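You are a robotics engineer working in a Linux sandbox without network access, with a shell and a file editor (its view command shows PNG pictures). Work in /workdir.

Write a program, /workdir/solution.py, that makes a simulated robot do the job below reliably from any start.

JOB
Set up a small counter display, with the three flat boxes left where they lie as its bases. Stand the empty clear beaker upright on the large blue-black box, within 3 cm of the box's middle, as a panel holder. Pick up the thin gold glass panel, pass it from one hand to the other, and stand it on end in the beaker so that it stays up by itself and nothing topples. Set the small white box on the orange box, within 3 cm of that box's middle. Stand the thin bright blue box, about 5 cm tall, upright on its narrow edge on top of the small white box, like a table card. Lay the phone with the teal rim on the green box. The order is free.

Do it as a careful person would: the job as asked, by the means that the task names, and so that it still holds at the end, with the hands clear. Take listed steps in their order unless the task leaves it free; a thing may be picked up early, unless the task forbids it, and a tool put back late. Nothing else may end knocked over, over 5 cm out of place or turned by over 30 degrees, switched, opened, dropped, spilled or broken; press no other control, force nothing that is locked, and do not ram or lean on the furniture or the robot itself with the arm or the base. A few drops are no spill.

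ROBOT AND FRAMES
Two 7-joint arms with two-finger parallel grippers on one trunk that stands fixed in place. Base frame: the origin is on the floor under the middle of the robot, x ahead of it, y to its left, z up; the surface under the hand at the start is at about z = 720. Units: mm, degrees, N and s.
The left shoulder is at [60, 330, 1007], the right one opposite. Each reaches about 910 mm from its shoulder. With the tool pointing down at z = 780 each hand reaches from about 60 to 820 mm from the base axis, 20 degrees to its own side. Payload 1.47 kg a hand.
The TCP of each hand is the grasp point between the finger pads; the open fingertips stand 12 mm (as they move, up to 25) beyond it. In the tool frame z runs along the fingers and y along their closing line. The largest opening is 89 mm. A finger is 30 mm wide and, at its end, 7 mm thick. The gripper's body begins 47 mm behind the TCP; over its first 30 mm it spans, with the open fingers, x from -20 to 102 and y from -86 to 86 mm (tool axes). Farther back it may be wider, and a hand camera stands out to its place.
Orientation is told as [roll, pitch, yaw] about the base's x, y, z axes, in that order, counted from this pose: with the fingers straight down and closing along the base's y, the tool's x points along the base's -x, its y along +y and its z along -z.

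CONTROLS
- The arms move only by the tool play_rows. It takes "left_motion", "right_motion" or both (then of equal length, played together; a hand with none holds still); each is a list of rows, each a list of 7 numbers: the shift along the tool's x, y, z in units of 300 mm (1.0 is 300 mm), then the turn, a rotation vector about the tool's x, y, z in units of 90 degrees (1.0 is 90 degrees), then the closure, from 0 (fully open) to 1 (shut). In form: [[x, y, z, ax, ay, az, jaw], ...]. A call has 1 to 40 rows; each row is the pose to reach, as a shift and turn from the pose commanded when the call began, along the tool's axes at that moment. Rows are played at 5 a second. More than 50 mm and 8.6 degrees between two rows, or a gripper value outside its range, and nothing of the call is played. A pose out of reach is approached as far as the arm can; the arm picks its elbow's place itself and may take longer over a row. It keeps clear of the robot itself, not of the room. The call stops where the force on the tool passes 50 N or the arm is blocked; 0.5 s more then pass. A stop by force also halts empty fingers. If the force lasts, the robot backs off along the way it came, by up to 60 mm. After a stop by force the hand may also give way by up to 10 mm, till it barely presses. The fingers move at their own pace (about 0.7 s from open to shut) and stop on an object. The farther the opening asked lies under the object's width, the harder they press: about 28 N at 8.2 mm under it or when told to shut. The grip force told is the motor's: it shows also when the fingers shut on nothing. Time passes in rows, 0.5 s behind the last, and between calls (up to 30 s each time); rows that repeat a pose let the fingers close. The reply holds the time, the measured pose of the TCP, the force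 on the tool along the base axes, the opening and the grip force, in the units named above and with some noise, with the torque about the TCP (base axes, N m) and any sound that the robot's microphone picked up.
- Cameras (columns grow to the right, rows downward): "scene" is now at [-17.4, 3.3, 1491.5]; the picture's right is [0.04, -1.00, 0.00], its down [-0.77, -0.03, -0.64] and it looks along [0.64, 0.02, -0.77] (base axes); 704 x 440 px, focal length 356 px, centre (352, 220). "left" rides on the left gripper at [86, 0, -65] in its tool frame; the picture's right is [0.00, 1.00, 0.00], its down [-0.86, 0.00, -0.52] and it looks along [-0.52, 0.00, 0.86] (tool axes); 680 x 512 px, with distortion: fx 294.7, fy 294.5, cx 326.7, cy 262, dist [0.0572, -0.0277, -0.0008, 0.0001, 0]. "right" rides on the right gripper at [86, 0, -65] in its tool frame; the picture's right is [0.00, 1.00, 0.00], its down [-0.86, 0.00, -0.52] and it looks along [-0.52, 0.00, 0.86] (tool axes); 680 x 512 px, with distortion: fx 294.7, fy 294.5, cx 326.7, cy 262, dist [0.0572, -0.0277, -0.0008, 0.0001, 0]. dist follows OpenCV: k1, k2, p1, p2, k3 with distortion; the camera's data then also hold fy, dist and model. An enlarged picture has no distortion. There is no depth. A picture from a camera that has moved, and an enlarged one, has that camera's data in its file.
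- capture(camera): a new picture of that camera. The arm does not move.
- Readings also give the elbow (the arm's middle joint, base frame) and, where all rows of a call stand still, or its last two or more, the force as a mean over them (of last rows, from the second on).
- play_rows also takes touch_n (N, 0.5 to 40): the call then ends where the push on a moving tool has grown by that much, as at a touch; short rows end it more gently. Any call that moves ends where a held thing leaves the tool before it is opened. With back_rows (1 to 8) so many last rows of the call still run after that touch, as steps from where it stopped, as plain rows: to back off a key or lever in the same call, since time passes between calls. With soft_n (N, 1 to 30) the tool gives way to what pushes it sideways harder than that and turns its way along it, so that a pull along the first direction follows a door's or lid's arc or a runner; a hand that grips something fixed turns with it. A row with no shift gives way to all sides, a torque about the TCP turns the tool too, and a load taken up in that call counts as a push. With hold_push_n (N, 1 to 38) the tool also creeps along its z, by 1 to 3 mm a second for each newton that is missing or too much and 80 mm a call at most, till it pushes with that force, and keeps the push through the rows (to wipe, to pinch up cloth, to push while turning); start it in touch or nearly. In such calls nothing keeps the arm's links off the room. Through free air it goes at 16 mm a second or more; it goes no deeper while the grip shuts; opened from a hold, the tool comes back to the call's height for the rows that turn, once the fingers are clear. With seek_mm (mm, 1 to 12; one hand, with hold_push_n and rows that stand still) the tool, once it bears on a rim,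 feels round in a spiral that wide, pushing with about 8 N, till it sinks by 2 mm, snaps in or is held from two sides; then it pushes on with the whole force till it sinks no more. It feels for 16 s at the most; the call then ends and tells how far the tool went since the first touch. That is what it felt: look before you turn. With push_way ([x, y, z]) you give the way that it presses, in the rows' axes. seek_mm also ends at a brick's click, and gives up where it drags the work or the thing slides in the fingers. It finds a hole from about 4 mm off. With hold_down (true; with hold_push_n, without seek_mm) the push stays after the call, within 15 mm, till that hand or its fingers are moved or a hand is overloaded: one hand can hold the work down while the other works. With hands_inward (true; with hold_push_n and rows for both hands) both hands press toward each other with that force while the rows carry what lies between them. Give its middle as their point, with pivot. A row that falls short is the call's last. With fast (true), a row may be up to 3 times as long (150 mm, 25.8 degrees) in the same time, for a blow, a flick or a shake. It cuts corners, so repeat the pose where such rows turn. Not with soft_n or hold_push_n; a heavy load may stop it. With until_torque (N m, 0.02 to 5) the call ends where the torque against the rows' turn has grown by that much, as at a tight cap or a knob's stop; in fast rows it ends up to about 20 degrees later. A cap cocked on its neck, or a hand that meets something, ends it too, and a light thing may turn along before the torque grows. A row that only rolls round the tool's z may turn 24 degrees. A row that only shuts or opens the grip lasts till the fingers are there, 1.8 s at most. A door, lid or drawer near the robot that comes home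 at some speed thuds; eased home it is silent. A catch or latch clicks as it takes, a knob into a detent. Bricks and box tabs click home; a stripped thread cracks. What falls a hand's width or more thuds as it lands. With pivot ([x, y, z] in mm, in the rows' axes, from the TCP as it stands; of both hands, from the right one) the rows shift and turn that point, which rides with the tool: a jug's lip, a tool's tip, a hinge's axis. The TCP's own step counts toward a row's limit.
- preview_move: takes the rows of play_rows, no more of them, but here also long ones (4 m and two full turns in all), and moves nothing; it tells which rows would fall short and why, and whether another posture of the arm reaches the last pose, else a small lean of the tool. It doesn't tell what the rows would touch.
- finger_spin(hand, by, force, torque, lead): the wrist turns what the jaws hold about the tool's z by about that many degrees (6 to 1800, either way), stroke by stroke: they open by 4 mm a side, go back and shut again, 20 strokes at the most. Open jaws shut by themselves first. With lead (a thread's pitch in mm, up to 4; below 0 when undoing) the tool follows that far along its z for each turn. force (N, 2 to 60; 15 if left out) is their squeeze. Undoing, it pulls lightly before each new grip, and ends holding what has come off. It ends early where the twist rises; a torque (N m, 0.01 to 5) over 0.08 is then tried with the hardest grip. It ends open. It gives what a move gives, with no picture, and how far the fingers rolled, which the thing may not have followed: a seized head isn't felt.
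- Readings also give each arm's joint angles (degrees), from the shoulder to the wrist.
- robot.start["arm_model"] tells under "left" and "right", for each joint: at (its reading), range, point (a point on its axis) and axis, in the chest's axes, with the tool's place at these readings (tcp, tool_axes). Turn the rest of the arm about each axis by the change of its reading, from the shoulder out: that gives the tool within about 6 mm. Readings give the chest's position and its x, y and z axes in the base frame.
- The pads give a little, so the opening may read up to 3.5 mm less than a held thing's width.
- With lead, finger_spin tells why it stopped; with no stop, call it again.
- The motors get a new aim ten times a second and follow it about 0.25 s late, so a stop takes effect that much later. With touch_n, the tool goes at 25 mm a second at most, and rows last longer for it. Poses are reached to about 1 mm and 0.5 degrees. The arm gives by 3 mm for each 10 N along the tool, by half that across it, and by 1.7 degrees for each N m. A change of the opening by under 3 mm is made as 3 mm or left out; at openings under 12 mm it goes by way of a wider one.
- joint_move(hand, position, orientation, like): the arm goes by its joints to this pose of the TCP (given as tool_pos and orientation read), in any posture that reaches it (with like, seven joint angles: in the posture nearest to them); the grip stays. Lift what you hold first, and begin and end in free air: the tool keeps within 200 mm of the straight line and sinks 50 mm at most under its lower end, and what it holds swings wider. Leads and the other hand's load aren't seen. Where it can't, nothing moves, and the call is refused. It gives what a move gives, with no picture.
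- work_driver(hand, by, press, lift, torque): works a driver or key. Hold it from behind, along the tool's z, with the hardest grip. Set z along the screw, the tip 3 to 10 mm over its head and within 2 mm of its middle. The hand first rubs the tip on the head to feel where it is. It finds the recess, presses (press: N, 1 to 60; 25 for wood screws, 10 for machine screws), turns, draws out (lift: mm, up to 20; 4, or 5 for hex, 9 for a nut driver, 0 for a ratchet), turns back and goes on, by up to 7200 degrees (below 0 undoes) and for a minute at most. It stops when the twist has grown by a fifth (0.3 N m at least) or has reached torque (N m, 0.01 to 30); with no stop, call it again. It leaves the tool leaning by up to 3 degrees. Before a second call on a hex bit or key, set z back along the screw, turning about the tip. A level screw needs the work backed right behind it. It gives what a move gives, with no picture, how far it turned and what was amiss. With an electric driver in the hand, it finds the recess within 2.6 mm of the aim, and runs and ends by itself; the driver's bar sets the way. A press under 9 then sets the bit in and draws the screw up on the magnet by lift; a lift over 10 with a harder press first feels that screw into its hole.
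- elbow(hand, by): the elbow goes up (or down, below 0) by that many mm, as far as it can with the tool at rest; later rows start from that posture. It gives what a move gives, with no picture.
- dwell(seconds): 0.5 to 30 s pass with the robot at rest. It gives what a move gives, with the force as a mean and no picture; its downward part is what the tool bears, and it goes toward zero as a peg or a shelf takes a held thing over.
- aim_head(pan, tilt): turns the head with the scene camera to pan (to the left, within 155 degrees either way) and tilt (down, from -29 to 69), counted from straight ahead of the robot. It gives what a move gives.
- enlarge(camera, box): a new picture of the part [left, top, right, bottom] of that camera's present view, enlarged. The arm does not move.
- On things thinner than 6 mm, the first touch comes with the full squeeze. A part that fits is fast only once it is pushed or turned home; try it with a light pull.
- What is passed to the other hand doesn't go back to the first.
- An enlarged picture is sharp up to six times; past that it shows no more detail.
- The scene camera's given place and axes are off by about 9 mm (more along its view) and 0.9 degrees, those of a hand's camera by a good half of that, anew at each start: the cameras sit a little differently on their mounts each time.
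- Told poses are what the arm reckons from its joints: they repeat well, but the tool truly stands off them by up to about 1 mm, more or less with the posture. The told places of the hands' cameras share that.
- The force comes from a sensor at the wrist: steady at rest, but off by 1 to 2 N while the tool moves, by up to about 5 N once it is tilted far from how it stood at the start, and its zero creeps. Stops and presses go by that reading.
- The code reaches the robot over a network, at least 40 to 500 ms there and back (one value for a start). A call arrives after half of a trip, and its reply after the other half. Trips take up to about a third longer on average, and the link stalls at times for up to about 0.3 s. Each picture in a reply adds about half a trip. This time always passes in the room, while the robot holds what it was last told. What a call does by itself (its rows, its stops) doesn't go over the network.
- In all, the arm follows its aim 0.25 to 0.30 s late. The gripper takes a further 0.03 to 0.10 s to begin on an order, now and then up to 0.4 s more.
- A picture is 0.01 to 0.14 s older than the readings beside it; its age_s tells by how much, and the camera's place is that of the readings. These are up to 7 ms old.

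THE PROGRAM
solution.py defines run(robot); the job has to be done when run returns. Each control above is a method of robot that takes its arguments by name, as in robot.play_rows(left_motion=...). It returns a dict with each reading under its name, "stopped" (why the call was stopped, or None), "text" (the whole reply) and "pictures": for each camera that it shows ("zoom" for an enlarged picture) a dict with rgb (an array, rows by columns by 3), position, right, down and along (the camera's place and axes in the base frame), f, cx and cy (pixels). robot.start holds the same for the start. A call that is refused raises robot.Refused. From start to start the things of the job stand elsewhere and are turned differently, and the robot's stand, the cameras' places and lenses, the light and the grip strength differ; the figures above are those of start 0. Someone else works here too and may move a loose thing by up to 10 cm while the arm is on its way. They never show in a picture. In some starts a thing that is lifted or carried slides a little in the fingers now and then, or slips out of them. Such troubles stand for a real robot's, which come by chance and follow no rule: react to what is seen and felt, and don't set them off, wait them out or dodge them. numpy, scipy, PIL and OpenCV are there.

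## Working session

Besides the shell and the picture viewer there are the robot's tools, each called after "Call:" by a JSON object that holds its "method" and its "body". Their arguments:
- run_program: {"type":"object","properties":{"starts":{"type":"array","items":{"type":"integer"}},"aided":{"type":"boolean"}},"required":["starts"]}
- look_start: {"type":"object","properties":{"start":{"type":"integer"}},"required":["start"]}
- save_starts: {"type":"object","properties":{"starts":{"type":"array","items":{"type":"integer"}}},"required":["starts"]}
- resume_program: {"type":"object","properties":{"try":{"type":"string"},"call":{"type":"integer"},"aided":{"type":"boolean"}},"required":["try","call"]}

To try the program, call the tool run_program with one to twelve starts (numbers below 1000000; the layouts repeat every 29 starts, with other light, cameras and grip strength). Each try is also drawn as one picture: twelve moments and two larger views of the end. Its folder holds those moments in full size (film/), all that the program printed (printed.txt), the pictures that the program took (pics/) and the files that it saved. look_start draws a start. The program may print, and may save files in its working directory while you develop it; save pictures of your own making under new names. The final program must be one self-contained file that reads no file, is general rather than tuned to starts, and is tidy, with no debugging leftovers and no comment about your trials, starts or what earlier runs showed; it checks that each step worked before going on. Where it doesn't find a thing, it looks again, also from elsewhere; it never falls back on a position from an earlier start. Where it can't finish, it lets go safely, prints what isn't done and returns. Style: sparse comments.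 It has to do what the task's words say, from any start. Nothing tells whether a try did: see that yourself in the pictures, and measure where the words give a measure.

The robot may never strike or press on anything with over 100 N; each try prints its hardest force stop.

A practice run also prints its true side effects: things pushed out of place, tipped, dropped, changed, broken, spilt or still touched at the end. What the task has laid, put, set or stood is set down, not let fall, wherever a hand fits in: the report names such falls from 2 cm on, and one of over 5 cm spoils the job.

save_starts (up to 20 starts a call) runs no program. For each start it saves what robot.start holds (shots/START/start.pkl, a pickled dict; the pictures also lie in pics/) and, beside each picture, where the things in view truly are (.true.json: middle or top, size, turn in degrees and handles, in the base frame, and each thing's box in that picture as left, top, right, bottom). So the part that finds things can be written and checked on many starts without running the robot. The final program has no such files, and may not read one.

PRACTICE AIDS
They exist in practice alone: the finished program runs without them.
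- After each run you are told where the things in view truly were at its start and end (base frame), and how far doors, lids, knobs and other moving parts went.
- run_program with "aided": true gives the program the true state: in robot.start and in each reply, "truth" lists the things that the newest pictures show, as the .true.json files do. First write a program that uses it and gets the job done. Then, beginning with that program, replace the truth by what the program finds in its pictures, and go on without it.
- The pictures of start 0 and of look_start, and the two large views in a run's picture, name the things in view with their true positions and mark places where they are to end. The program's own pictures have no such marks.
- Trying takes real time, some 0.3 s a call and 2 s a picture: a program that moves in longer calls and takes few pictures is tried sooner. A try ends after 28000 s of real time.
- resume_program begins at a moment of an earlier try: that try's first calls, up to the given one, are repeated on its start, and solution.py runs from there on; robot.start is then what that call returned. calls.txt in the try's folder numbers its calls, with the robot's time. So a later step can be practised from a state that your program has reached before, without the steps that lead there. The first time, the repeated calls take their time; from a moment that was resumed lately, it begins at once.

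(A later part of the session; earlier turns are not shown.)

```bash
cd /workdir; cat src/a_geom.py src/b_arm.py
```

```text
"""Sets up the counter display: beaker with panel, white box with blue card, phone."""
from itertools import product, takewhile

import cv2
import numpy as np
from scipy.spatial.distance import cdist
from scipy.spatial.transform import Rotation

TABLE = 720.0
OPEN, SQUEEZE = 88.7, 9.0
SIZES = {
    "dark box": (100, 190, 35), "orange box": (95, 180, 25), "green box": (85, 120, 22),
    "white box": (42, 46, 26), "blue box": (15, 62, 50), "phone": (71, 148, 8),
    "panel": (71, 149, 2), "beaker": (80, 80, 115), "stand": (74, 74, 0),
}
CORNER_RADIUS = {"phone": 9, "panel": 9, "beaker": 40, "stand": 37}
BEAKER_PROFILE = ((0.965, -55), (1, 57.5))
BEAKER_FACETS = 14
BASES = ("dark box", "orange box", "green box")
ROUND = ("beaker", "stand")
GOALS = {"beaker": "dark box", "phone": "green box", "white box": "orange box", "blue box": "white box", "panel": "beaker"}


class Trouble(Exception):
    """A step did not go as planned."""


# ---------------------------------------------------------------- geometry

UP = np.array([0.0, 0.0, 1.0])
inverse = np.linalg.inv


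def norm(v):
    return np.linalg.norm(v, axis=-1)


def unit(v):
    return v / np.maximum(norm(v), 1e-9)[..., None]


def dot(a, b):
    return np.sum(a * b, axis=-1)


def across(v, axis):
    return v - axis * dot(v, axis)[..., None]


def shift(x=0.0, y=0.0, z=0.0):
    T = np.eye(4)
    T[:3, 3] = x, y, z
    return T


def turn(x=0.0, y=0.0, z=0.0):
    T = np.eye(4)
    T[:3, :3] = cv2.Rodrigues(np.radians([x, y, z]))[0]
    return T


def about(point, T):
    return shift(*point) @ T @ shift(*np.negative(point))


def frame(position, z, x):
    z = unit(np.asarray(z, float))
    x = unit(across(np.asarray(x, float), z))
    T = np.tile(np.eye(4), (*z.shape[:-1], 1, 1))
    T[..., :3, :] = np.stack([x, np.cross(z, x), z, position], -1)
    return T


def apply(T, points):
    return points @ np.swapaxes(T[..., :3, :3], -1, -2) + T[..., None, :3, 3]


def apart(A, B):
    """Distance and angle between two poses."""
    cosine = (np.sum(A[:3, :3] * B[:3, :3]) - 1) / 2
    return norm(A[:3, 3] - B[:3, 3]), np.degrees(np.arccos(np.clip(cosine, -1, 1)))


def blend(A, B, t):
    rotvec = Rotation.from_matrix(A[:3, :3].T @ B[:3, :3]).as_rotvec(degrees=True)
    return shift(*(t * (B[:3, 3] - A[:3, 3]))) @ A @ turn(*(t * rotvec))


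def heading(v):
    return np.degrees(np.arctan2(v[1], v[0]))


def block(x, y, z, step=np.inf):
    """Points on the surface of a box given by its three ranges."""
    axes = [np.linspace(a, b, max(int(np.ceil(abs(b - a) / step)), 1) + 1) for a, b in (x, y, z)]
    points = np.array(list(product(*axes)))
    return points[((points == points.min(0)) | (points == points.max(0))).any(1)]


DOWN = turn(y=180)


class Thing:
    def __init__(self, name, pose, size=None):
        self.name, self.pose = name, pose
        self.size = np.array(SIZES[name] if size is None else size, float)
        half, radius = self.size / 2, CORNER_RADIUS.get(name, 0)
        arc = np.linspace(0, np.pi / 2, 1 + radius // 3)
        quarter = half[:2] - radius + radius * np.c_[np.cos(arc), np.sin(arc)]
        ring = np.unique(np.vstack([quarter * sign for sign in product((1, -1), repeat=2)]).round(6), axis=0)
        profile = BEAKER_PROFILE if name == "beaker" else ((1, -half[2]), (1, half[2]))
        self.corners = np.vstack([np.c_[ring * scale, np.full(len(ring), z)] for scale, z in profile])
        self.skin = self.corners if name in ROUND else block(*zip(-half, half), step=25)

    @property
    def centre(self):
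        return self.pose[:3, 3]

    @property
    def height(self):
        return np.abs(self.pose[2, :3]) @ self.size

    @property
    def top(self):
        return self.centre[2] + self.height / 2

    @property
    def foot(self):
        return self.centre[2] - self.height / 2

    @property
    def upright(self):
        return abs(self.pose[2, 2]) > 0.97

    def solid(self):
        return apply(self.pose, self.corners)

    def visible_corners(self):
        """Of the white box only the top stands out from what is around it."""
        return self.corners[np.argsort(self.solid()[:, 2])[4:]] if self.name == "white box" else self.corners

    def offset_from(self, other):
        return norm(self.centre[:2] - other.centre[:2])


# ---------------------------------------------------------------- arms

def tip_length(gap):
    """How far the fingertips stand beyond the TCP; the linkage carries them forward as it shuts."""
    return np.sqrt(55.0 ** 2 - (gap / 2 - 9) ** 2) - 30.0


def finger_points(gap):
    tip, y = tip_length(gap), gap / 2
    one = np.vstack([block((-15, 15), (y, y + 7), (tip - 14, tip), 10),
                     block((-15, 15), (y, y + 14), (tip - 50, tip - 18), 16)])
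    return np.vstack([one, one * [1, -1, 1]])


def link_points(gap):
    return np.array([[x, y, z] for x in (-15, 15) for y, z in
                     zip(np.linspace(gap / 2 + 20, 53 + 0.38 * gap, 4), np.linspace(-34, -62, 4))])


def body_points(gap):
    wrist = [[48 * np.cos(a), 48 * np.sin(a), z] for a in np.arange(10) * np.pi / 5 for z in (-130, -170, -210)]
    return np.vstack([link_points(gap), link_points(gap) * [1, -1, 1], wrist,
                      block((-26, 26), (-50, 50), (-100, -47), 20),
                      block((-55, -35), (-15, 15), (-120, -72), 30),
                      block((70, 104), (-15, 15), (-85, -47), 20)])


UNDERSIDE = 66 * unit(np.array([(x, y, -1.0) for x, y in product((-1.2, 0, 1.2), repeat=2)]))


class Arm:
    UPPER, FORE, OFFSET, TOOL = 297.7, 351.2, 76.0, 247.0
    SPAN, ROLL = 634.0, 162.0

    def __init__(self, robot, readings, side):
        self.robot, self.readings, self.side = robot, readings, side
        self.sign = 1 if side == "left" else -1
        self.shoulder = np.add(readings["chest position"], readings["arm_model"][side]["point"][0])
        self.opening = OPEN
        self.load = self.in_hand = None

    def read(self, name):
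        return self.readings[f"{self.side}_{name}"]

    @property
    def pose(self):
        T = shift(*self.read("tool_pos"))
        T[:3, :3] = Rotation.from_euler("xyz", self.read("orientation"), degrees=True).as_matrix()
        return T @ DOWN

    @property
    def gap(self):
        return self.read("finger_gap")

    def holds(self):
        return self.gap > self.opening + 1.5 and self.read("gripper_force") > 5

    def solids(self):
        """The hand as convex parts, for masking it in pictures."""
        finger = finger_points(self.gap)
        finger = finger[finger[:, 1] > 0]
        link = np.vstack([link_points(self.gap), block((-15, 15), (self.gap / 2, 45), (-48, -62))])
        parts = [part * [1, side, 1] for part in (finger, link) for side in (1, -1)]
        return [apply(self.pose, part) for part in (*parts, block((-26, 26), (-50, 50), (-250, -47)))]

    def wrist(self, position, z):
        """Shoulder-to-wrist span, direction of the wrist offset and wrist bend, with the elbow up."""
        back = self.shoulder - position + self.TOOL * z
        inward = unit(across(back, z))
        span = norm(back - self.OFFSET * inward)
        for _ in range(3):
            line = self.OFFSET * inward - back
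            length = np.clip(norm(line), 100, self.UPPER + self.FORE - 1)
            line = unit(line)
            slope = np.arccos((length ** 2 + self.FORE ** 2 - self.UPPER ** 2) / (2 * length * self.FORE))
            slope = (slope + np.radians(12.7))[..., None]
            fore = line * np.cos(slope) - unit(across(UP, line)) * np.sin(slope)
            inward = -unit(across(fore, z))
        bend = np.degrees(np.arctan2(norm(np.cross(fore, z)), dot(fore, z)))
        return span, inward, np.where(dot(inward, back) < 0, -bend, bend)

    def posture(self, T):
        span, inward, bend = self.wrist(T[..., :3, 3], T[..., :3, 2])
        roll = self.sign * np.degrees(np.arctan2(-dot(inward, T[..., :3, 1]), -dot(inward, T[..., :3, 0])))
        return span, roll, bend

    def strain(self, T):
        """Cost of holding these poses; infinite where the arm cannot."""
        span, roll, bend = self.posture(T)
        cost = np.maximum(span - 610, 0) / 12 + np.maximum(abs(roll) - 135, 0) / 15 + np.maximum(40 - bend, 0) / 10
        return np.where((span < self.SPAN) & (span > 230) & (abs(roll) < self.ROLL) & (bend > 20), cost, np.inf)

    def outline(self, poses, gap):
        """Points on the hand, the wrist and the forearm at these poses."""
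        position, z = poses[:, :3, 3], poses[:, :3, 2]
        centre = position - self.TOOL * z
        wrist = centre + self.OFFSET * self.wrist(position, z)[1]
        fore = unit(self.shoulder + [0, 0, 120] - wrist)
        joints = np.stack([centre] + [wrist + d * fore for d in (0, 50, 100, 150, 200)], 1)
        links = (joints[:, :, None] + UNDERSIDE).reshape(len(poses), -1, 3)
        return np.concatenate([apply(poses, body_points(gap)), links], 1)

    def pulled_in(self, positions, z):
        for _ in range(40):
            excess = self.wrist(positions, z)[0] - self.SPAN + 0.5
            if excess.max() < 0.4:
                break
            positions = positions + np.maximum(excess, 0)[..., None] * unit(across(self.shoulder - positions, UP))
        return positions

    def route(self, goal, height, bow):
        """Three legs of poses: up to the height, across in a bow and down to the goal, the wrist rolling the way it can."""
        start = self.pose
        first, last = self.posture(start)[1], self.posture(goal)[1]
        first += 360 * np.round((self.read("joint angles")[6] - first) / 360)
        a, b = start[:3, 3], goal[:3, 3]
        high_a, high_b = (np.array([p[0], p[1], max(p[2], height)]) for p in (a, b))
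        legs = []
        for p, q, t0, t1 in ((a, high_a, 0, 0), (high_a, high_b, 0, 1), (high_b, b, 1, 1)):
            count = norm(q - p) * (1 + abs(bow)) / 20 + (t1 - t0) * (abs(last - first) + apart(start, goal)[1]) / 15
            s = np.linspace(0, 1, int(np.ceil(count)) + 1)[:, None]
            t = t0 + s * (t1 - t0)
            z = unit(start[:3, 2] * (1 - t) + goal[:3, 2] * t - 3 * abs(bow) * np.sin(np.pi * t) * UP)
            positions = self.pulled_in(p + s * (q - p) + bow * np.sin(np.pi * s) * np.cross(UP, q - p), z)
            roll, x = np.radians(-self.sign * (first + t * (last - first))), -self.wrist(positions, z)[1]
            legs.append(frame(positions, z, x * np.cos(roll) + np.cross(z, x) * np.sin(roll)))
        return legs

    def note(self, reply):
        self.readings.update(reply)
        if self.load:
            self.load.pose = self.pose @ self.in_hand

    def call(self, poses, **options):
        base, rows = inverse(self.pose), []
        for T in poses:
            step = base @ T
            rotvec = Rotation.from_matrix(step[:3, :3]).as_rotvec(degrees=True)
            rows.append([*(step[:3, 3] / 300).tolist(), *(rotvec / 90).tolist(), float(1 - self.opening / OPEN)])
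        self.note(self.robot.play_rows(**{f"{self.side}_motion": rows}, **options))
        if self.load and not self.holds():
            raise Trouble(f"the {self.load.name} slipped out of the {self.side} hand")
        return self.readings["stopped"]

    def follow(self, path, pace=1.0, **options):
        """Plays the path with eased ends. Returns why it was stopped, or None."""
        path = [self.pose] + list(path)
        steps = [max(d / 44, a / 7.5, 1e-6) / pace for d, a in (apart(A, B) for A, B in zip(path, path[1:]))]
        marks = np.concatenate([[0], np.cumsum(steps)])
        rows = np.arange(int(np.ceil(marks[-1])) + (0 if options else 2))
        speed = np.minimum(np.minimum(rows, rows[::-1]) + 1, 1 if options else 3)
        poses = []
        for mark in np.cumsum(speed) / speed.sum() * marks[-1]:
            k = min(np.searchsorted(marks, mark) - 1, len(steps) - 1)
            poses.append(blend(path[k], path[k + 1], (mark - marks[k]) / steps[k]))
        count = next((k for k, T in enumerate(poses[:40]) if apart(self.pose, T)[1] > 168), min(len(poses), 40))
        stopped = self.call(poses[:count], **options)
        distance, angle = apart(self.pose, poses[count - 1])
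        if stopped or distance > (12 if poses[count:] else 5.5) or angle > 4:
            return stopped or "it fell short"
        return self.follow(poses[count - 1:], pace, **options) if poses[count:] else None

    def move(self, path, pace=1.0):
        stopped = self.follow(path, pace)
        if stopped:
            raise Trouble(f"the {self.side} arm stopped: {stopped}")

    def feel(self, path, step, force=4.0):
        """Moves along the path in short rows; tells whether something was touched."""
        stopped = self.follow(path, step / 44, touch_n=force)
        if stopped and "as much as was asked" not in stopped:
            raise Trouble(f"the {self.side} arm stopped: {stopped}")
        return bool(stopped)

    def rise(self, by, pace=0.6):
        z = self.pose[:3, 2]
        goal = shift(*self.pulled_in(self.pose[:3, 3] + by * UP, z) - self.pose[:3, 3]) @ self.pose
        self.move([goal], pace)

    def set_opening(self, opening, rows=1):
        """Drives the fingers to an opening, over several rows for a gentle pace."""
        stages = np.linspace(self.gap, min(opening, OPEN), rows + 1)[1:]
        self.opening = stages[-1]
        motion = [[0.0] * 6 + [float(np.clip(1 - gap / OPEN, 0, 1))] for gap in [*stages, stages[-1]]]
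        self.note(self.robot.play_rows(**{f"{self.side}_motion": motion}))

    def raise_elbow(self):
        position, z = self.pose[:3, 3], self.pose[:3, 2]
        line = unit(position - self.TOOL * z + self.OFFSET * self.wrist(position, z)[1] - self.shoulder)
        if unit(across(self.read("elbow") - self.shoulder, line)) @ unit(across(UP, line)) < np.cos(np.radians(30)):
            self.note(self.robot.elbow(hand=self.side, by=200))

    def twist(self):
        """How far the shoulder's joints are wound against each other; in the end it runs the first into its limit."""
        return abs(self.read("joint angles")[0] + self.sign * heading(self.pose[:3, 3] - self.shoulder))

    def unwind(self):
        if self.twist() < 20:
            return
        joints = self.read("joint angles")
        like = [-self.sign * heading(self.pose[:3, 3] - self.shoulder), 0, 0, joints[3], 0, joints[5], self.posture(self.pose)[1]]
        try:
            self.note(self.robot.joint_move(hand=self.side, position=self.read("tool_pos"),
                                            orientation=self.read("orientation"), like=[float(a) for a in like]))
        except self.robot.Refused:
            self.raise_elbow()
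```

```bash
cd /workdir; cat src/c_plan.py src/d_view.py
```

```text
# ---------------------------------------------------------------- free space and grasps

CELL, CORNER, GRID = 4.0, np.array([100.0, -800.0]), (250, 400)
MAP_X, MAP_Y = np.indices(GRID) * CELL + CORNER[:, None, None]
HOVER = 70.0
GRIP_DEPTH = {"phone": 10, "white box": 22, "blue box": 36, "beaker": 40, "panel": 21}
TOPPLED_SLIDES = {"blue box": (0, -12, 12), "white box": (0, -6, 6), "beaker": (-45, 45)}


def cells(points):
    index = np.clip(np.round((points[..., :2] - CORNER) / CELL).astype(int), 0, np.subtract(GRID, 1))
    return index[..., 0], index[..., 1]


def disc(radius):
    return cv2.getStructuringElement(cv2.MORPH_ELLIPSE, (2 * int(radius) + 1,) * 2)


def footprint(thing, margin=0):
    mask = np.zeros(GRID, np.uint8)
    outline = np.stack(cells(thing.solid())[::-1], 1).astype(np.int32)
    cv2.fillConvexPoly(mask, cv2.convexHull(outline), 1)
    return cv2.dilate(mask, disc(margin / CELL)) > 0


class Heights:
    """A height map of obstacles that tells how far sets of points keep from them."""
    RADII = (0, 4, 8, 12, 20, 32)

    def __init__(self, heights):
        self.maps = [cv2.dilate(heights.astype(np.float32), disc(r / CELL)) for r in self.RADII]

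    def clearance(self, world):
        index, z = cells(world), world[..., 2]
        best = np.clip(z - self.maps[0][index], -20, 40)
        for radius, heights in zip(self.RADII[1:], self.maps[1:]):
            best = np.minimum(best, np.hypot(radius - 2, np.maximum(z - heights[index], 0)))
        return best.min(-1)


class Space:
    """Known things are hard obstacles; the clutter map errs on the tall side, so it only costs."""

    def __init__(self, things, clutter):
        heights = np.zeros(GRID)
        for thing in things:
            standing_panel = thing.name == "panel" and not thing.upright
            heights = np.maximum(heights, footprint(thing, 20 * standing_panel) * (thing.top + 10 * standing_panel))
        self.known, self.clutter = Heights(heights), Heights(clutter)

    def cost(self, points):
        known, clutter = self.known.clearance(points), self.clutter.clearance(points)
        cost = (np.maximum(24 - known, 0) / 7) ** 2 + (np.maximum(12 - clutter, 0) / 8) ** 2
        return np.where(known > 3, cost, np.inf)

    def hand_cost(self, arm, poses, gap, floor=TABLE):
        body, fingers = arm.outline(poses, gap), apply(poses, finger_points(gap))
        low = body[..., 2].min(-1) - min(floor, TABLE + SIZES["dark box"][2])
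        cost = self.cost(np.concatenate([body, fingers], 1)) + (np.maximum(20 - low, 0) / 5) ** 2
        return np.where((low > 8) & (fingers[..., 2].min(-1) > floor - 2), cost, np.inf)


class Grasp:
    def __init__(self, pose, in_hand, width, cost, on_floor):
        self.pose, self.in_hand, self.width, self.cost, self.on_floor = pose, in_hand, width, cost, on_floor
        self.opening = min(width + 34, OPEN)


def closing_lines(thing):
    """Directions across which a thing fits the jaws, each with its width."""
    if thing.name in ROUND and thing.upright:
        return [(turn(z=a)[:3, 0], thing.size[0]) for a in range(0, 360, 15)]
    level = np.argsort(abs(thing.pose[2, :3]))[:2]
    if thing.name == "blue box" and thing.upright:
        level = [0]
    return [(sign * thing.pose[:3, k], thing.size[k]) for k in level for sign in (1, -1) if thing.size[k] <= 80]


def touches_palm(thing, in_hand):
    x, y, z = apply(in_hand, thing.skin).T
    return np.any((z < -41) & (abs(y) < 55) & ((abs(x) < 30) | (abs(x - 87) < 24)))


def slides(thing, floor):
    """How far from its middle a thing may be gripped, each with its cost."""
    if thing.name in TOPPLED_SLIDES:
        return [(slide, 0) for slide in ((0,) if thing.upright else TOPPLED_SLIDES[thing.name])]
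    if thing.foot > floor + 30:
        return [(-42, 0), (42, 0), (-50, 0.5), (50, 0.5), (-57, 1.5), (57, 1.5)]
    return [(slide, (slide / 14) ** 2) for slide in (0, -12, 12, -24, 24, -36, 36, -46, 46)]


def grasps(thing, floor):
    """Grips from above, slid along the thing and leaning. A twisted one first turns it into line."""
    pad = np.array(list(product(np.arange(-15, 15.1), np.arange(-36, 0.1))))
    axis = np.argmax(abs(thing.pose[2, :3]))
    upward, half = thing.pose[:3, axis] * np.sign(thing.pose[2, axis]), thing.size[axis] / 2
    twists = (0,) if thing.name in ROUND else (0, -4, 4, -8, 8) + (-14, 14) * (thing.name == "phone")
    skews = (0, -3, 3, -6, 6) if thing.foot > floor + 30 else (0,)
    rolling, found = thing.name in ROUND and not thing.upright, []
    for (line, width), lean in product(closing_lines(thing), (0, 10, -10, 20, -20, 30, -30, 38, -38, 46, -46)):
        sine, cosine = np.sin(np.radians(lean)), np.cos(np.radians(lean))
        lowest = floor + 15 * abs(sine)
        tip = max(thing.centre[2] + (-8 if rolling else half - GRIP_DEPTH[thing.name] * cosine), lowest)
        along, depth = pad[:, 0] * cosine + pad[:, 1] * sine, pad[:, 1] * cosine - pad[:, 0] * sine
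        touching = abs(tip - depth - thing.centre[2]) < half + 0.5
        if not touching.any():
            continue
        reach_in = shift(-along[touching].mean(), 0, thing.centre[2] - tip) @ turn(y=lean) @ shift(z=-tip_length(width))
        for (slide, slide_cost), skew in product(slides(thing, floor), skews):
            contact = frame(thing.centre, -upward, np.cross(line, -upward)) @ shift(slide)
            in_hand = inverse(contact @ turn(x=skew) @ reach_in) @ thing.pose
            if not touches_palm(thing, in_hand):
                cost = slide_cost + (lean / 22) ** 2 + (skew / 3) ** 2
                found += [Grasp(contact @ turn(z=twist) @ turn(x=skew) @ reach_in, in_hand, width,
                                cost + (twist / 3.5) ** 2, tip == lowest) for twist in twists]
    return found


def reach_cost(arm, poses, rise=HOVER):
    return np.where(poses[:, 2, 2] < -0.55, arm.strain(poses) + arm.strain(shift(z=rise) @ poses) / 2, np.inf)


def cheapest(costs, count):
    return [k for k in np.argsort(costs)[:count] if np.isfinite(costs[k])]


def by_cost(options):
    return min(options, key=lambda option: option[0])


def settle(costs, extra):
    """The lowest of the costs and its row, once extra(rows) is added; that is worked out only as far as needed."""
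    best, order = (np.inf, 0), cheapest(costs, 300)
    for rows in (order[k:k + 12] for k in range(0, len(order), 12)):
        if costs[rows[0]] < best[0]:
            best = by_cost([best, *zip(costs[rows] + extra(rows), rows)])
    return best


def rank_grasps(arm, candidates, space, floor):
    """The grasps that this arm can make, as (cost, grasp), cheapest first."""
    ranked = []
    for opening in {g.opening for g in candidates}:
        group = [g for g in candidates if g.opening == opening]
        poses = np.array([g.pose for g in group])
        costs = np.array([g.cost for g in group]) + reach_cost(arm, poses)
        rows = cheapest(costs, 900)
        if rows:
            ranked += zip(costs[rows] + space.hand_cost(arm, poses[rows], opening, floor), [group[k] for k in rows])
    return sorted((pair for pair in ranked if np.isfinite(pair[0])), key=lambda pair: pair[0])


class Spots:
    """Poses in which a thing may be set down, with their costs."""

    def __init__(self, thing, poses, costs, space, floor):
        self.space, self.floor = space, floor
        poses = np.array(poses)
        self.poses, self.costs = poses, costs + space.cost(apply(poses, thing.skin))

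    def best(self, arm, in_hand, width):
        """The cost and the thing's pose for the best spot, held like this."""
        tools = self.poses @ inverse(in_hand)
        cost, row = settle(self.costs + reach_cost(arm, tools),
                           lambda rows: self.space.hand_cost(arm, tools[rows], min(width + 20, OPEN), self.floor))
        return cost, self.poses[row]


# Poses in which the right hand may offer the panel, its free end toward the left hand.
OFFERS = np.array([shift(x, y, z) @ turn(z=yaw) @ turn(x=rise) for x, y, z, yaw, rise in
                   product((420, 480, 540), range(-150, 151, 75), (880, 930, 980, 1030), (-20, 0, 20), (0, 15, 30, 45))])
MIRROR = np.diag([1.0, -1, 1, 1])


def held_end(in_hand):
    return np.sign((inverse(in_hand) @ [0, 0, 5, 1])[1])


def hands_apart(A, B):
    hand = np.vstack([finger_points(OPEN), body_points(OPEN)])
    return cdist(apply(A, hand), apply(B, hand)).min()


# ---------------------------------------------------------------- pictures

WOOD = np.array([198, 175, 115], np.float32)


def ramp(x, a, b):
    return np.clip((x - a) / (b - a), 0, 1)


def band(x, a, b, soft):
    return ramp(x, a - soft, a) * ramp(x, b + soft, b)


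def dimmed_wood(r, b, g):
    """Clear glass shows as wood that is darker than the wood around it."""
    wood = LOOKS["wood"](r, b, g)
    total, weight = (cv2.blur(cv2.blur(image, (111, 111)), (111, 111)) for image in (wood * (r + g), wood))
    return 0.4 * (1 - wood) * ramp(g, -1, -0.7) + wood * ramp(total / (weight + 1e-3) - r - g, -0.04, 0.12)


# How much a pixel looks like a thing, from log(red / green), log(blue / green) and log(green / wood's green).
LOOKS = {
    "wood": lambda r, b, g: band(r, 0.03, 0.22, 0.04) * band(b, -0.7, -0.24, 0.08) * ramp(g, -1.0, -0.7),
    "dark box": lambda r, b, g: ramp(g, -0.3, -0.7) * band(b, -0.2, 0.4, 0.15) * band(r, -0.25, 0.12, 0.1),
    "orange box": lambda r, b, g: ramp(r, 0.22, 0.36) * ramp(b + 0.8 * r, 0.1, -0.1),
    "green box": lambda r, b, g: ramp(r, -0.05, -0.25) * ramp(b - 0.5 * r, 0.05, -0.08),
    "blue box": lambda r, b, g: ramp(b, 0.3, 0.7) * ramp(r, -0.6, -0.35),
    "white box": lambda r, b, g: band(b, -0.06, 0.14, 0.16) * band(r, -0.08, 0.08, 0.08) * ramp(g, -0.5, -0.15),
    "teal": lambda r, b, g: ramp(r, -0.08, -0.22) * band(b - 0.2 * r, -0.2, 0.1, 0.1),
    "phone": lambda r, b, g: np.maximum(ramp(g, -0.2, -0.7) * ramp(b, -0.35, -0.2), LOOKS["teal"](r, b, g)),
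    "panel": lambda r, b, g: band(b, -0.29, -0.15, 0.1) * band(r, 0.05, 0.17, 0.04) * ramp(g, -0.9, -0.6),
    "beaker": dimmed_wood,
}


def sample(image, pixels):
    pixels = pixels.astype(np.float32)
    return cv2.remap(image, pixels[..., 0], pixels[..., 1], cv2.INTER_LINEAR)


class View:
    """A picture, white-balanced on the wood. The mount, shared per camera, corrects its told place."""

    def __init__(self, picture, mount, hands, things):
        self.told, self.mount = frame(picture["position"], picture["along"], picture["right"]), mount
        self.K = np.array([[picture["f"], 0, picture["cx"] - 0.5],
                           [0, picture.get("fy", picture["f"]), picture["cy"] - 0.5], [0, 0, 1]])
        rgb, valid = picture["rgb"].astype(np.float32), np.ones(picture["rgb"].shape[:2], np.float32)
        if picture.get("dist") is not None:
            rgb, valid = (cv2.undistort(image, self.K, np.array(picture["dist"], float)) for image in (rgb, valid))
        self.rgb, self.valid = cv2.GaussianBlur(rgb, (0, 0), 0.6) + 3, valid > 0.99
        r, b, g = self.tones()
        wood = (r > 0) & (r < 0.3) & (b < -0.25) & (b > -0.8) & (g > -1) & ~self.cover(things)
        if wood.mean() > 0.03:
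            self.rgb *= WOOD / np.median(self.rgb[wood], 0)
        self.hands, self.looks = hands, {}

    def tones(self):
        red, green, blue = cv2.split(np.log(self.rgb))
        return red - green, blue - green, green - np.log(WOOD[1])

    def look(self, name):
        if name not in self.looks:
            printed = self.look("white box") / 2 if name in BASES else 0
            self.looks[name] = np.maximum(LOOKS[name](*self.tones()), printed).astype(np.float32)
        return self.looks[name]

    @property
    def pose(self):
        return self.told @ shift(*self.mount[:3]) @ turn(*self.mount[3:])

    def project(self, points):
        local = apply(inverse(self.pose), points) @ self.K.T
        return local[..., :2] / np.maximum(local[..., 2:], 5), local[..., 2]

    def shows(self, points):
        pixels, depth = self.project(points)
        return depth.min() > 15 and (pixels.max(0) > 0).all() and (pixels.min(0) < self.valid.shape[::-1]).all()

    def cover(self, solids, margin=0):
        """The pixels that these convex solids cover."""
        mask = np.zeros(self.valid.shape, np.uint8)
        for points in solids:
            pixels, depth = self.project(points)
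            if depth.max() > 10:
                outline = cv2.convexHull(np.round(pixels[depth > 10].clip(-2e4, 2e4)).astype(np.int32))
                cv2.fillConvexPoly(mask, outline, 1)
                if margin:
                    cv2.polylines(mask, [outline], True, 1, 2 * margin)
        return mask > 0

    def clear(self, solids=()):
        return (self.valid & ~self.cover(self.hands, 6) & ~self.cover(solids, 2)).astype(np.float32)

    def on_plane(self, image, z):
        """The image as it falls on the map's cells at a height."""
        H = self.K @ inverse(self.pose)[:3] @ [[0, CELL, CORNER[0]], [CELL, 0, CORNER[1]], [0, 0, z], [0, 0, 1]]
        ahead = H[2, 0] * np.arange(GRID[1]) + H[2, 1] * np.arange(GRID[0])[:, None] + H[2, 2] > 20
        return cv2.warpPerspective(image, H, GRID[::-1], flags=cv2.INTER_LINEAR | cv2.WARP_INVERSE_MAP) * ahead


class Sighting:
    """Where a thing's outline is found in a view, within a radius (mm) of where it is expected."""
    INNER, OUTER = np.s_[:, 2:-14], np.s_[:, 14:-2]

    def __init__(self, view, thing, radius, clear):
        self.view, self.thing = view, thing
        self.points, self.normals = self.outline()
        pixels, depth = view.project(apply(thing.pose, self.points))
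        zoom = view.K[0, 0] / depth.mean()
        pitch = 0.5 * max(1, zoom * (1.1 if thing.name == "beaker" else 0.6))
        count = int(max(radius * zoom / pitch, 8))
        steps = np.arange(-count - 8, count + 9) * pitch
        strip = pixels[:, None] + steps[:, None] * self.normals[:, None]
        contrast, response, visible = (self.glass_edges if thing.name == "beaker" else self.edges)(strip)
        clear = sample(clear, strip) > 0.99
        visible, steps = visible & clear[self.INNER] & clear[self.OUTER], steps[8:-8]
        best = np.argmax(response * visible * (1 - 0.5 * (steps / steps[-1]) ** 2), 1)
        rows = np.arange(len(best))
        near = np.clip(best[:, None] + np.arange(-3, 4), 0, len(steps) - 1)
        peak = contrast[rows[:, None], near] ** 4 + 1e-9
        self.targets = pixels + (np.sum(steps[near] * peak, 1) / peak.sum(1))[:, None] * self.normals
        self.visible, self.tolerance = visible[:, count], 1 + 0.8 * zoom
        self.weights = ramp((response * visible)[rows, best], 3, 10) * self.visible

    def outline(self):
        """Evenly spread points of the thing on its silhouette, with their outward normals in the picture."""
        corners = self.thing.visible_corners()
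        pixels = self.view.project(apply(self.thing.pose, corners))[0]
        ring = cv2.convexHull(pixels.astype(np.float32), returnPoints=False).ravel()
        sides = pixels[np.roll(ring, -1)] - pixels[ring]
        marks = np.concatenate([[0], np.cumsum(norm(sides))])
        at = np.linspace(0, marks[-1], int(np.clip(marks[-1] / 4, 24, 120)), endpoint=False) + 1e-3
        k = np.clip(np.searchsorted(marks, at) - 1, 0, len(ring) - 1)
        t = ((at - marks[k]) / (marks[k + 1] - marks[k]))[:, None]
        return corners[ring[k]] * (1 - t) + corners[np.roll(ring, -1)[k]] * t, unit(sides[k][:, ::-1] * [1, -1])

    def edges(self, strip):
        colour = sample(self.view.rgb, strip) * ([1.4, 0.4, 0.4] if self.thing.name == "phone" else 1)
        contrast = norm(cv2.blur(colour[:, 10:-6] - colour[:, 6:-10], (1, 3)))
        like = cv2.blur(sample(self.view.look(self.thing.name), strip), (5, 3))
        return contrast, contrast * np.maximum(0.15 + like[self.INNER] - like[self.OUTER], 0), True

    def glass_edges(self, strip):
        """Glass darkens the wood behind it and hazes the dark box; its foot has no sharp edge."""
        red = sample(self.view.rgb, strip)[..., 0]
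        wood, dark = (cv2.erode(sample(self.view.look(name), strip), np.ones((1, 11)))[:, 8:-8] > level
                      for name, level in (("wood", 0.2), ("dark box", 0.6)))
        step = np.clip(red[:, 10:-6] - red[:, 6:-10], -25, 25) * (1.0 * wood - 1.5 * dark)
        contrast = 1.2 * np.maximum(cv2.blur(step, (1, 7)), 0)
        return contrast, contrast, (wood | dark) & (self.points[:, 2:] > BEAKER_PROFILE[0][1] + 1)

    def misfit(self):
        return dot(self.view.project(apply(self.thing.pose, self.points))[0] - self.targets, self.normals)

    def matched(self):
        """How many points of the outline lie on an edge of the right colour."""
        matched = self.weights * (abs(self.misfit()) < self.tolerance)
        if self.thing.name != "phone":
            return matched.sum()
        rim = sample(self.view.look("teal"), self.targets[:, None] - np.arange(4)[:, None] * self.normals[:, None])
        return matched.sum() * (0.3 + 0.7 * ramp(matched @ rim.max(1) / (matched.sum() + 1), 0.03, 0.25))

    def slopes(self):
        """How the misfit grows as the thing (base axes) and the camera (own axes) shift and turn."""
        pose, world = self.view.pose, apply(self.thing.pose, self.points)
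        local = apply(inverse(pose), world)
        slope = np.c_[self.normals, -dot(self.normals, local[:, :2]) / local[:, 2]] * self.view.K[0, 0] / local[:, 2:]
        outer = slope @ pose[:3, :3].T
        twist = np.cross(world - self.thing.centre, outer)
        if self.thing.name in ROUND:
            twist = across(twist, self.thing.pose[:3, 2])
        return np.c_[outer, np.radians(twist)], -np.c_[slope, np.radians(np.cross(local, slope))]


# Rows are the ways in which a thing may differ from its expected pose, each by its likely amount.
FREE = 10 * np.eye(6)
SLIDING, LEVEL = FREE[[0, 1, 5]], FREE[[0, 1, 2, 5]]
MOUNT_ERROR = np.array([6, 6, 8, 0.7, 0.7, 0.7])


def adjust(sightings, things, freedom, moved, mounts, scale):
    """Moves the things, within their freedom, and the mounts so that the outlines meet their targets."""
    count = len(freedom)
    stiffness = np.concatenate([np.ones(len(moved))] + [MOUNT_ERROR ** -2] * len(mounts))
    for _ in range(4):
        H, pull = np.diag(stiffness), -stiffness * np.concatenate([moved, *mounts])
        for s in sightings:
            misfit, (of_thing, of_camera) = s.misfit(), s.slopes()
            J = np.hstack([of_thing @ freedom.T * (thing is s.thing) for thing in things] +
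                          [of_camera * (mount is s.view.mount) for mount in mounts])
            weights = s.weights / (1 + (misfit / scale / s.tolerance) ** 2) / s.tolerance ** 2
            H, pull = H + J.T * weights @ J, pull - J.T * weights @ misfit
        step = np.linalg.solve(H, pull)
        moved += step[:len(moved)]
        for thing, v in zip(things, step[:len(moved)].reshape(-1, count) @ freedom):
            thing.pose = shift(*v[:3]) @ about(thing.centre, turn(*v[3:])) @ thing.pose
        for mount, v in zip(mounts, step[len(moved):].reshape(-1, 6)):
            mount += v
```

```bash
cd /workdir; cat src/e_eyes.py src/z_dev.py; cat rh.py t_r6.py brief.sh; ls runs | tail -30
```

```text
# ---------------------------------------------------------------- finding things

LEVELS = TABLE + np.array([0, 8, 16, 28, 40, 55, 70, 90, 110, 135, 160, 190, 220, 260])
REACHABLE = np.hypot(MAP_X, MAP_Y) < 980
FLAT = np.eye(4)
NUDGES = ((16, 0), (-16, 0), (0, 16), (0, -16))


def template(shape, yaw, hollow):
    """A filter that answers to this flat shape, or to its border alone, against its surroundings."""
    size = int(abs(shape).max() * 1.5 / CELL) + 5
    inside = np.zeros((2 * size + 1,) * 2, np.uint8)
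    outline = (shape @ turn(z=yaw)[:2, :2].T / CELL + size)[:, ::-1]
    cv2.fillConvexPoly(inside, cv2.convexHull(np.round(outline * 16).astype(np.int32)), 1, shift=4)
    ring = cv2.dilate(inside, disc(3 if hollow else 4)) - cv2.dilate(inside, disc(0 if hollow else 1))
    inside -= hollow * cv2.erode(inside, disc(3))
    return (inside / inside.sum() - ring / ring.sum()).astype(np.float32)


class Eyes:
    def __init__(self, robot, arms):
        self.robot, self.arms, self.things = robot, arms, {}
        self.mounts = {camera: np.zeros(6) for camera in ("scene", *arms)}
        self.free = np.zeros((len(LEVELS), *GRID), bool)
        self.clutter, self.bare, self.scene = np.zeros(GRID), np.zeros(GRID, np.uint8), None

    def look(self, camera, box=None):
        reply = self.robot.capture(camera=camera) if box is None else self.robot.enlarge(camera=camera, box=box)
        hands = [solid for arm in self.arms.values() for solid in arm.solids()]
        return View(next(iter(reply["pictures"].values())), self.mounts[camera], hands,
                    [thing.solid() for thing in self.things.values()])

    def close_up(self, point, span):
        """The scene camera's enlarged view of a stretch of that many mm around a point."""
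        self.scene = self.scene or self.look("scene")
        (pixel,), (depth,) = self.scene.project(np.array([point], float))
        limit = np.array(self.scene.valid.shape[::-1])
        size = limit * np.clip(span * self.scene.K[0, 0] / depth / limit[0], 1 / 6, 1)
        corner = np.clip(pixel - size / 2, 0, limit - size)
        return self.look("scene", [int(v) for v in (*corner, *corner + size)])

    def overview(self):
        return [self.close_up((580, y, TABLE), 850) for y in (230, -230)]

    def unblocked(self, view, thing):
        """The pixels in which nothing known stands before the thing."""
        return view.clear([other.solid() for other in self.things.values()
                           if other.name not in (thing.name, "beaker") and other.centre[2] > thing.top])

    def fit(self, things, views, radii, freedom=SLIDING, mounts=()):
        """Draws the things' outlines onto the views' edges. Returns the share of them that is seen there."""
        pairs = [(view, thing, self.unblocked(view, thing)) for view in views for thing in things if view.shows(thing.solid())]
        moved = np.zeros(len(things) * len(freedom))
        for radius in radii:
            sightings = [Sighting(view, thing, radius, clear) for view, thing, clear in pairs if view.shows(thing.solid())]
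            adjust(sightings, things, freedom, moved, mounts, max(radius / 4, 0.6))
        visible = sum(s.visible.sum() for s in sightings)
        return sum(s.matched() for s in sightings) / max([visible, 1] + [0.4 * len(s.visible) for s in sightings])

    def guesses(self, name, views, rests=(FLAT,), floors=((TABLE, True),)):
        """Poses at which the views, laid over each other in level planes, have the thing's colour and size."""
        found = []
        for rest, (floor, area) in product(rests, floors):
            model = Thing(name, rest)
            model.pose = shift(z=floor + model.height / 2) @ rest
            shape = apply(model.pose, model.visible_corners())
            tube = name == "beaker" and model.upright
            tall = model.upright and model.height > 40
            levels = np.linspace(floor + model.height / 8, model.top, 4) if tall else [shape[:, 2].mean()]
            total, weight = np.zeros(GRID, np.float32), np.full(GRID, 0.3 * len(levels), np.float32)
            for view in views:
                clear = self.unblocked(view, model)
                total += sum(view.on_plane(cv2.blur((view.look(name) - 0.5) * clear, (3, 3)), z) for z in levels)
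                weight += sum(view.on_plane(clear, z) for z in levels)
            yaws = [0] if tube else range(0, 180, 12)
            scores = np.array([cv2.filter2D(total / weight, -1, template(shape[:, :2], yaw, name == "beaker")) for yaw in yaws])
            best = scores.max(0) * (area & REACHABLE)
            for i, j in np.argwhere((best == cv2.dilate(best, np.ones((11, 11)))) & (best > (0.06 if tube else 0.12))):
                pose = shift(MAP_X[i, j], MAP_Y[i, j]) @ turn(z=yaws[scores[:, i, j].argmax()]) @ model.pose
                found.append((best[i, j], pose))
        return sorted(found, key=lambda guess: -guess[0])[:8 * len(rests)]

    def find(self, name, views, rests=(FLAT,), floors=((TABLE, True),), freedom=SLIDING):
        """Looks for the thing, also where it was last known. Notes its pose and tells whether it was found."""
        known = self.things.get(name)
        guesses = self.guesses(name, views, rests, floors)
        guesses += [(likeness, shift(*nudge) @ pose) for likeness, pose in guesses[:2] for nudge in NUDGES]
        if name == "white box":
            guesses += [(likeness, about(pose[:3, 3], turn(z=90)) @ pose) for likeness, pose in guesses[:4]]
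        ranked = []
        for likeness, pose in guesses + ([(1.1, known.pose)] if known else []):
            thing = Thing(name, pose)
            unmoved = known is not None and pose is known.pose
            share = self.fit([thing], views, (8, 5, 3) if unmoved else (14, 6, 3), freedom)
            share -= 0.15 * (not unmoved and self.clutter[cells(thing.centre)] > 0)
            if share > (0.5 if unmoved else 0.68) - 0.1 * (name == "beaker"):
                ranked.append((share + likeness / 3, thing))
        if ranked:
            best = max(ranked, key=lambda pair: pair[0])[1]
            self.things.setdefault(name, best).pose = best.pose
        return bool(ranked)

    def track(self, thing, views):
        """Looks for the thing, resting as it did, within the distance that someone may have moved it."""
        near = np.hypot(MAP_X - thing.centre[0], MAP_Y - thing.centre[1]) < 130
        return self.find(thing.name, views, [shift(*-thing.centre) @ thing.pose], [(thing.foot, near)])

    def seek(self, name, views):
        """Looks for a thing that may have fallen anywhere and onto any side, or leans on something."""
        held = [arm.load for arm in self.arms.values()]
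        floors = [(TABLE, True)] + [(t.top, footprint(t, 8)) for t in self.things.values()
                                    if t.name not in (name, "beaker", "panel", "blue box") and t not in held]
        rests = [FLAT, turn(x=90), turn(y=90)][:{"white box": 3, "blue box": 3, "beaker": 2}.get(name, 1)]
        return any(self.find(name, views, rests, floors, freedom) for freedom in (SLIDING, FREE))

    def refit(self, arm, views):
        """Measures how the load lies in the hand, where it may slide and swing between the pads."""
        tool, axes, best = arm.pose, arm.pose[:3, :3].T, (0.5, arm.load.pose)
        for swing, sunk in product((0, -8, 8, -16, 16, -26, 26, -38, 38, -52, 52), (0, 10)):
            thing = Thing(arm.load.name, shift(z=-sunk) @ tool @ turn(y=swing) @ arm.in_hand)
            freedom = np.block([[axes, 0 * axes], [np.radians(np.cross(axes, thing.centre - tool[:3, 3])), axes]])
            share = self.fit([thing], views, (12, 7, 3, 3), freedom * np.c_[[4, 0.5, 4, 2, 4, 2]])
            best = max(best, (share - abs(swing) / 400, thing.pose), key=lambda pair: pair[0])
        arm.load.pose, arm.in_hand = best[1], inverse(tool) @ best[1]

    def take_stock(self, views):
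        """Finds all things and, from them, the cameras' true places. Returns the names of those not found."""
        def calibrate(radii):
            boxes = [thing for name, thing in self.things.items() if name.endswith("box")]
            self.fit(boxes, views, radii, mounts=list(self.mounts.values()))

        self.things.clear()
        for name in (*BASES, "blue box"):
            for _, pose in self.guesses(name, views)[:1]:
                self.things[name] = Thing(name, pose)
        calibrate((22, 10, 4))
        self.things.clear()
        if self.find("panel", views, floors=[(z, True) for z in TABLE + np.arange(0, 130, 20)], freedom=LEVEL):
            (x, y, _), height = self.things["panel"].centre, max(self.things["panel"].foot - TABLE, 0)
            self.things["stand"] = Thing("stand", shift(x, y, TABLE + height / 2), (*SIZES["stand"][:2], height))
        for name in (*BASES, "blue box", "white box", "phone", "beaker"):
            self.find(name, views)
        calibrate((4, 3))
        return [name for name in (*BASES, *GOALS) if name not in self.things]

    def carve(self, views):
        """Maps the clutter: wherever wood or a known thing's top is seen, the space before it is free."""
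        things = self.things.values()
        for view in views:
            clear = view.clear()
            wood = (cv2.medianBlur(view.look("wood"), 5) > 0.5) & ~view.cover([thing.solid() for thing in things], 2)
            for free, z in zip(self.free, LEVELS):
                seen = wood | view.cover([thing.solid() for thing in things if thing.top < z], 2)
                free |= view.on_plane(seen * clear, z) > 0.9
        for thing in things:
            self.free[0] |= footprint(thing, 8) & (thing.foot < TABLE + 5)
        self.bare = cv2.morphologyEx(self.free[0].astype(np.uint8), cv2.MORPH_CLOSE, disc(2))
        table = np.zeros(GRID, np.uint8)
        cv2.fillConvexPoly(table, cv2.convexHull(cv2.findNonZero(cv2.erode(self.bare, disc(3)))), 1)
        heights = np.where(self.free.any(0), LEVELS[self.free.argmax(0)], LEVELS[-1]) * ~self.free[0] * table
        self.clutter = cv2.morphologyEx(heights.astype(np.float32), cv2.MORPH_OPEN, np.ones((3, 3)))




# ================================================================ development logging only
import pickle, time, traceback
DBG = open('dbg.txt', 'w')
LOG = []
JOB = []
def print(*a):
    DBG.write((f"[{JOB[0].readings['t']:.0f}] " if JOB else '') + ' '.join(map(str, a)) + '\n'); DBG.flush()
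TRUE = {"screen box": "dark box", "back cover box": "orange box", "battery box": "green box", "wipes box": "white box",
        "blue flux box": "blue box", "teal phone": "phone", "gold glass back": "panel", "clear water beaker": "beaker"}
TRUTH = {}
STACK = []
def note_truth(truth):
    for t in truth or []:
        key = (t.get("centre"), t.get("yaw"), t.get("tilt"))
        name = TRUE.get(t["name"], t["name"])
        if name in TRUTH and TRUTH[name] != key and (np.abs(np.subtract(TRUTH[name][0], key[0])).max() > 1.5 or TRUTH[name][1:] != key[1:]):
            print("      truth", name, key, t.get("foot_top_z"))
        TRUTH[name] = key
def show(thing):
    tilt = np.degrees(np.arccos(min(abs(thing.pose[2, 2]), 1)))
    out = f"{thing.name} {thing.centre.round(1).tolist()} yaw {heading(thing.pose[:3, 0]):.0f} tilt {tilt:.0f}"
    return out + (f" ERR {(thing.centre - TRUTH[thing.name][0]).round(1).tolist()}" if thing.name in TRUTH else "")
def state(arm):
    span, roll, bend = arm.posture(arm.pose)
    return (f"{arm.side} {arm.read('tool_pos')} {arm.read('orientation')} gap {arm.gap} grip {arm.read('gripper_force')} F {arm.read('contact_force')} "
            f"span {span:.0f} J {np.round(arm.read('joint angles')).astype(int).tolist()} {(arm.readings['stopped'] or '')[:70]}")
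class Spy:
    def __init__(self, robot):
        self.robot, self.start, self.Refused, self.count = robot, robot.start, robot.Refused, 0
    def __getattr__(self, name):
        def call(**k):
            self.count += 1
            reply = getattr(self.robot, name)(**k)
            if name in ("capture", "enlarge"):
                picture = dict(list(reply["pictures"].values())[0]); picture["rgb"] = cv2.imencode(".png", picture["rgb"])[1]
                job = JOB[0]
                LOG.append(dict(camera=k["camera"], tag="/".join(STACK), picture=picture, truth=reply.get("truth"), box=k.get("box"), call=self.count,
                                readings={k: v for k, v in job.readings.items() if k not in ("pictures", "text", "truth")},
                                things={n: (t.pose.copy(), t.size.copy()) for n, t in job.things.items()},
                                mounts={n: m.copy() for n, m in job.eyes.mounts.items()},
                                loads={s: (a.load.name, a.in_hand) for s, a in job.arms.items() if a.load}))
                note_truth(reply.get("truth"))
            elif name != "play_rows":
                print("   ", name, k.get("hand", ""), reply.get("stopped") or "")
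            for line in (reply.get("text") or "").splitlines():
                if "sound" in line.lower() or "heard" in line.lower(): print("    SOUND", line[:150])
            return reply
        return call
def traced(cls, name, before=None, after=None):
    inner = getattr(cls, name)
    def outer(self, *a, **k):
        STACK.append(name); t0 = time.process_time()
        if before: print(" " * len(STACK) + f"> {name} (call {JOB[0].robot.count} pic {len(LOG)})", before(self, *a, **k))
        try:
            result = inner(self, *a, **k)
            if after: print(" " * len(STACK) + f"< {name}", after(self, result, *a, **k), f"cpu {time.process_time() - t0:.1f}" * (time.process_time() - t0 > 1.5))
            return result
        except Trouble as trouble:
            if not hasattr(trouble, "told"):
                trouble.told = True
                for arm in JOB[0].arms.values(): print("    !!", state(arm))
            raise
        finally:
            STACK.pop()
    setattr(cls, name, outer)
for _n in ("survey", "review", "sweep", "give_up"): traced(Job, _n, lambda s, *a: "", lambda s, r, *a: s.unseen)
for _n in ("set_down", "pass_panel", "stand_panel"): traced(Job, _n, lambda s, arm: arm.load.name + " " + arm.side)
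traced(Job, "pick_up", lambda s, t, arm, g: f"{t.name} {arm.side} own {g.cost:.1f} lean {np.degrees(np.arccos(-g.pose[2, 2])):.0f}")
traced(Job, "plan", None, lambda s, r, t: f"{t.name} cost {r[0]:.1f} {r[1].side if r[1] else None}")
traced(Job, "gauge", None, lambda s, r, arm: f"widest {s.widest % PITCH:.1f}")
traced(Job, "lower", None, lambda s, r, arm, goal: f"{r} above goal {arm.pose[2, 3] - goal[2, 3]:.1f}")
traced(Job, "aim_panel", None, lambda s, r, arm: f"seat {r[:3, 3].round(1)}")
traced(Job, "let_go", lambda s, arm, pose: show(arm.load))
traced(Job, "travel", None, lambda s, r, arm, goal: state(arm))
traced(Arm, "feel", None, lambda s, r, *a: f"{r} {state(s)}")
traced(Arm, "set_opening", None, lambda s, r, *a: f"{s.side} {s.opening:.0f} gap {s.gap} grip {s.read('gripper_force')} F {s.read('contact_force')}")
traced(Eyes, "take_stock", None, lambda s, r, v: "\n      ".join([str(r)] + [show(t) for t in s.things.values()] + [str({k: m.round(1).tolist() for k, m in s.mounts.items()})]))
traced(Eyes, "track", None, lambda s, r, t, v: f"{r} {show(t)} share {getattr(s, 'share', None)}")
traced(Eyes, "seek", None, lambda s, r, n, v: f"{r} {show(s.things[n]) if n in s.things else n}")
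traced(Eyes, "refit", None, lambda s, r, arm, v: f"{show(arm.load)} share {getattr(s, 'share', None)} in hand {arm.in_hand[:3, 3].round(1)} {Rotation.from_matrix(arm.in_hand[:3, :3]).as_euler('xyz', degrees=True).round(1)}")
_fit = Eyes.fit
def fit(self, things, *a, **k):
    share = _fit(self, things, *a, **k)
    self.share = (getattr(self, "share", []) if STACK[-1:] != ["refit"] else [])[-3:] + [round(float(share), 2)]
    return share
Eyes.fit = fit
def run(robot):
    job = Job(Spy(robot)); JOB[:] = [job]
    note_truth(robot.start.get("truth"))
    try:
        dev_run(job)
    except Exception:
        print(traceback.format_exc())
    finally:
        print("END", job.robot.count, "calls")
        pickle.dump(LOG, open("log.pkl", "wb"))
def dev_run(job):
    job.run()
"""Replay helpers for the new logs."""
import pickle,glob,time,sys
for f in ('a_geom','b_arm','c_plan','d_view','e_eyes','f_job'): exec(open(f'src/{f}.py').read())
from mosaic import mosaic
cv2.setNumThreads(1)
TRUE = {"screen box": "dark box", "back cover box": "orange box", "battery box": "green box", "wipes box": "white box",
        "blue flux box": "blue box", "teal phone": "phone", "gold glass back": "panel", "clear water beaker": "beaker"}
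class FakeRobot:
    def capture(s,**k):
        p=dict(s.e['picture']); p['rgb']=cv2.imdecode(p['rgb'],1); return {'pictures':{'a':p}}
def load(r): return pickle.load(open(r+'/log.pkl','rb'))
def job_at(log,k):
    e=log[k]; f=FakeRobot(); f.start=dict(e['readings']); J=Job(f)
    for n,(p,s) in e['things'].items(): J.things[n]=Thing(n,p.copy(),s)
    for n,m in e['mounts'].items(): J.eyes.mounts[n][:]=m
    for s,(n,ih) in e['loads'].items(): J.arms[s].load=J.things[n]; J.arms[s].in_hand=ih
    return J
def view(J,e):
    J.readings.update(e['readings']); J.robot.e=e; v=J.eyes.look(e['camera']); v.entry=e; return v
def truth(e): return {TRUE.get(t['name'],t['name']):t for t in e['truth'] or []}
def survey_views(J,log): return [view(J,e) for e in log if e['tag'].startswith('survey') and (e['camera']!='scene' or e['box'])]
def draw(view,sightings,scale=1):
    im=np.clip(view.rgb,0,255).astype(np.uint8)[...,::-1].copy(); m=view.clear()<.5; im[m]//=2; im[m,0]+=60
    im=cv2.resize(im,None,fx=scale,fy=scale,interpolation=cv2.INTER_CUBIC)
    for s in sightings:
        if s.view is not view: continue
        px=view.project(apply(s.thing.pose,s.points))[0]
        for p,q,w,v in zip(px,s.targets,s.weights,s.visible):
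            cv2.circle(im,tuple(np.round((p+.5)*scale-.5).astype(int)),1,(255,0,255) if v else (255,255,0),-1)
            if w>.3: cv2.circle(im,tuple(np.round((q+.5)*scale-.5).astype(int)),1,(0,0,255),-1)
    return im
def sight(J,v,t,r=3): return draw(v,[Sighting(v,t,r,J.eyes.unblocked(v,t))] if v.shows(t.solid()) else [])
from rh import *
log=load('runs/018_start6'); 
J=job_at(log,11); views=survey_views(J,log); J.eyes.carve(views); cl,bare=J.eyes.clutter,J.eyes.bare
J=job_at(log,14); J.eyes.clutter,J.eyes.bare=cl,bare; e=log[14]; print(e['tag'],e['loads'].keys())
arm=J.arms['left']; goal=arm.pose
J.readings.update({'left_tool_pos':[726.5,181.9,791.0],'left_orientation':[-0.1,10.2,126.3],'left_joint angles':[1,55,14,78,-6,41,-41]}); arm.opening=62; arm.note({})
space=J.space()
for bow in BOWS:
    legs=J.lowest_route(arm,goal,bow,space); P=np.vstack(legs)
    ld=apply(P@arm.in_hand,arm.load.skin)
    print(bow,round(J.hazard(arm,legs[1],space),1),'z',legs[1][len(legs[1])//2,:3,3].round(),'load clr',space.known.clearance(ld).min().round(),'hand',space.known.clearance(arm.outline(P,72)).min().round(),'n',[len(l) for l in legs])
    if bow in (0,0.4,-0.4): print([p[:3,3].round().astype(int).tolist() for p in legs[1][::3]])
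#!/bin/bash
# brief.sh 015
for r in runs/$1_*; do echo "== $r lower: $(grep 'above goal' $r/dbg.txt | awk '{print $NF}' | tr '\n' ' ') grip $(grep -m1 -o 'gap 7[0-9.]* grip [1-9][0-9.]*' $r/dbg.txt | awk '{print $NF}')"; grep -E "Setback|Not |SOUND|Traceback|< seek|< review \['|< take_stock \['|< sweep \['" $r/dbg.txt | cut -c1-170; done
016_start139
016_start140
016_start141
016_start142
016_start143
016_start144
017_start0
017_start11
017_start12
017_start13
017_start140
017_start144
017_start15
017_start2
017_start3
017_start5
017_start8
017_start9
018_start0
018_start11
018_start12
018_start13
018_start15
018_start17
018_start19
018_start2
018_start5
018_start6
018_start8
018_start9
```

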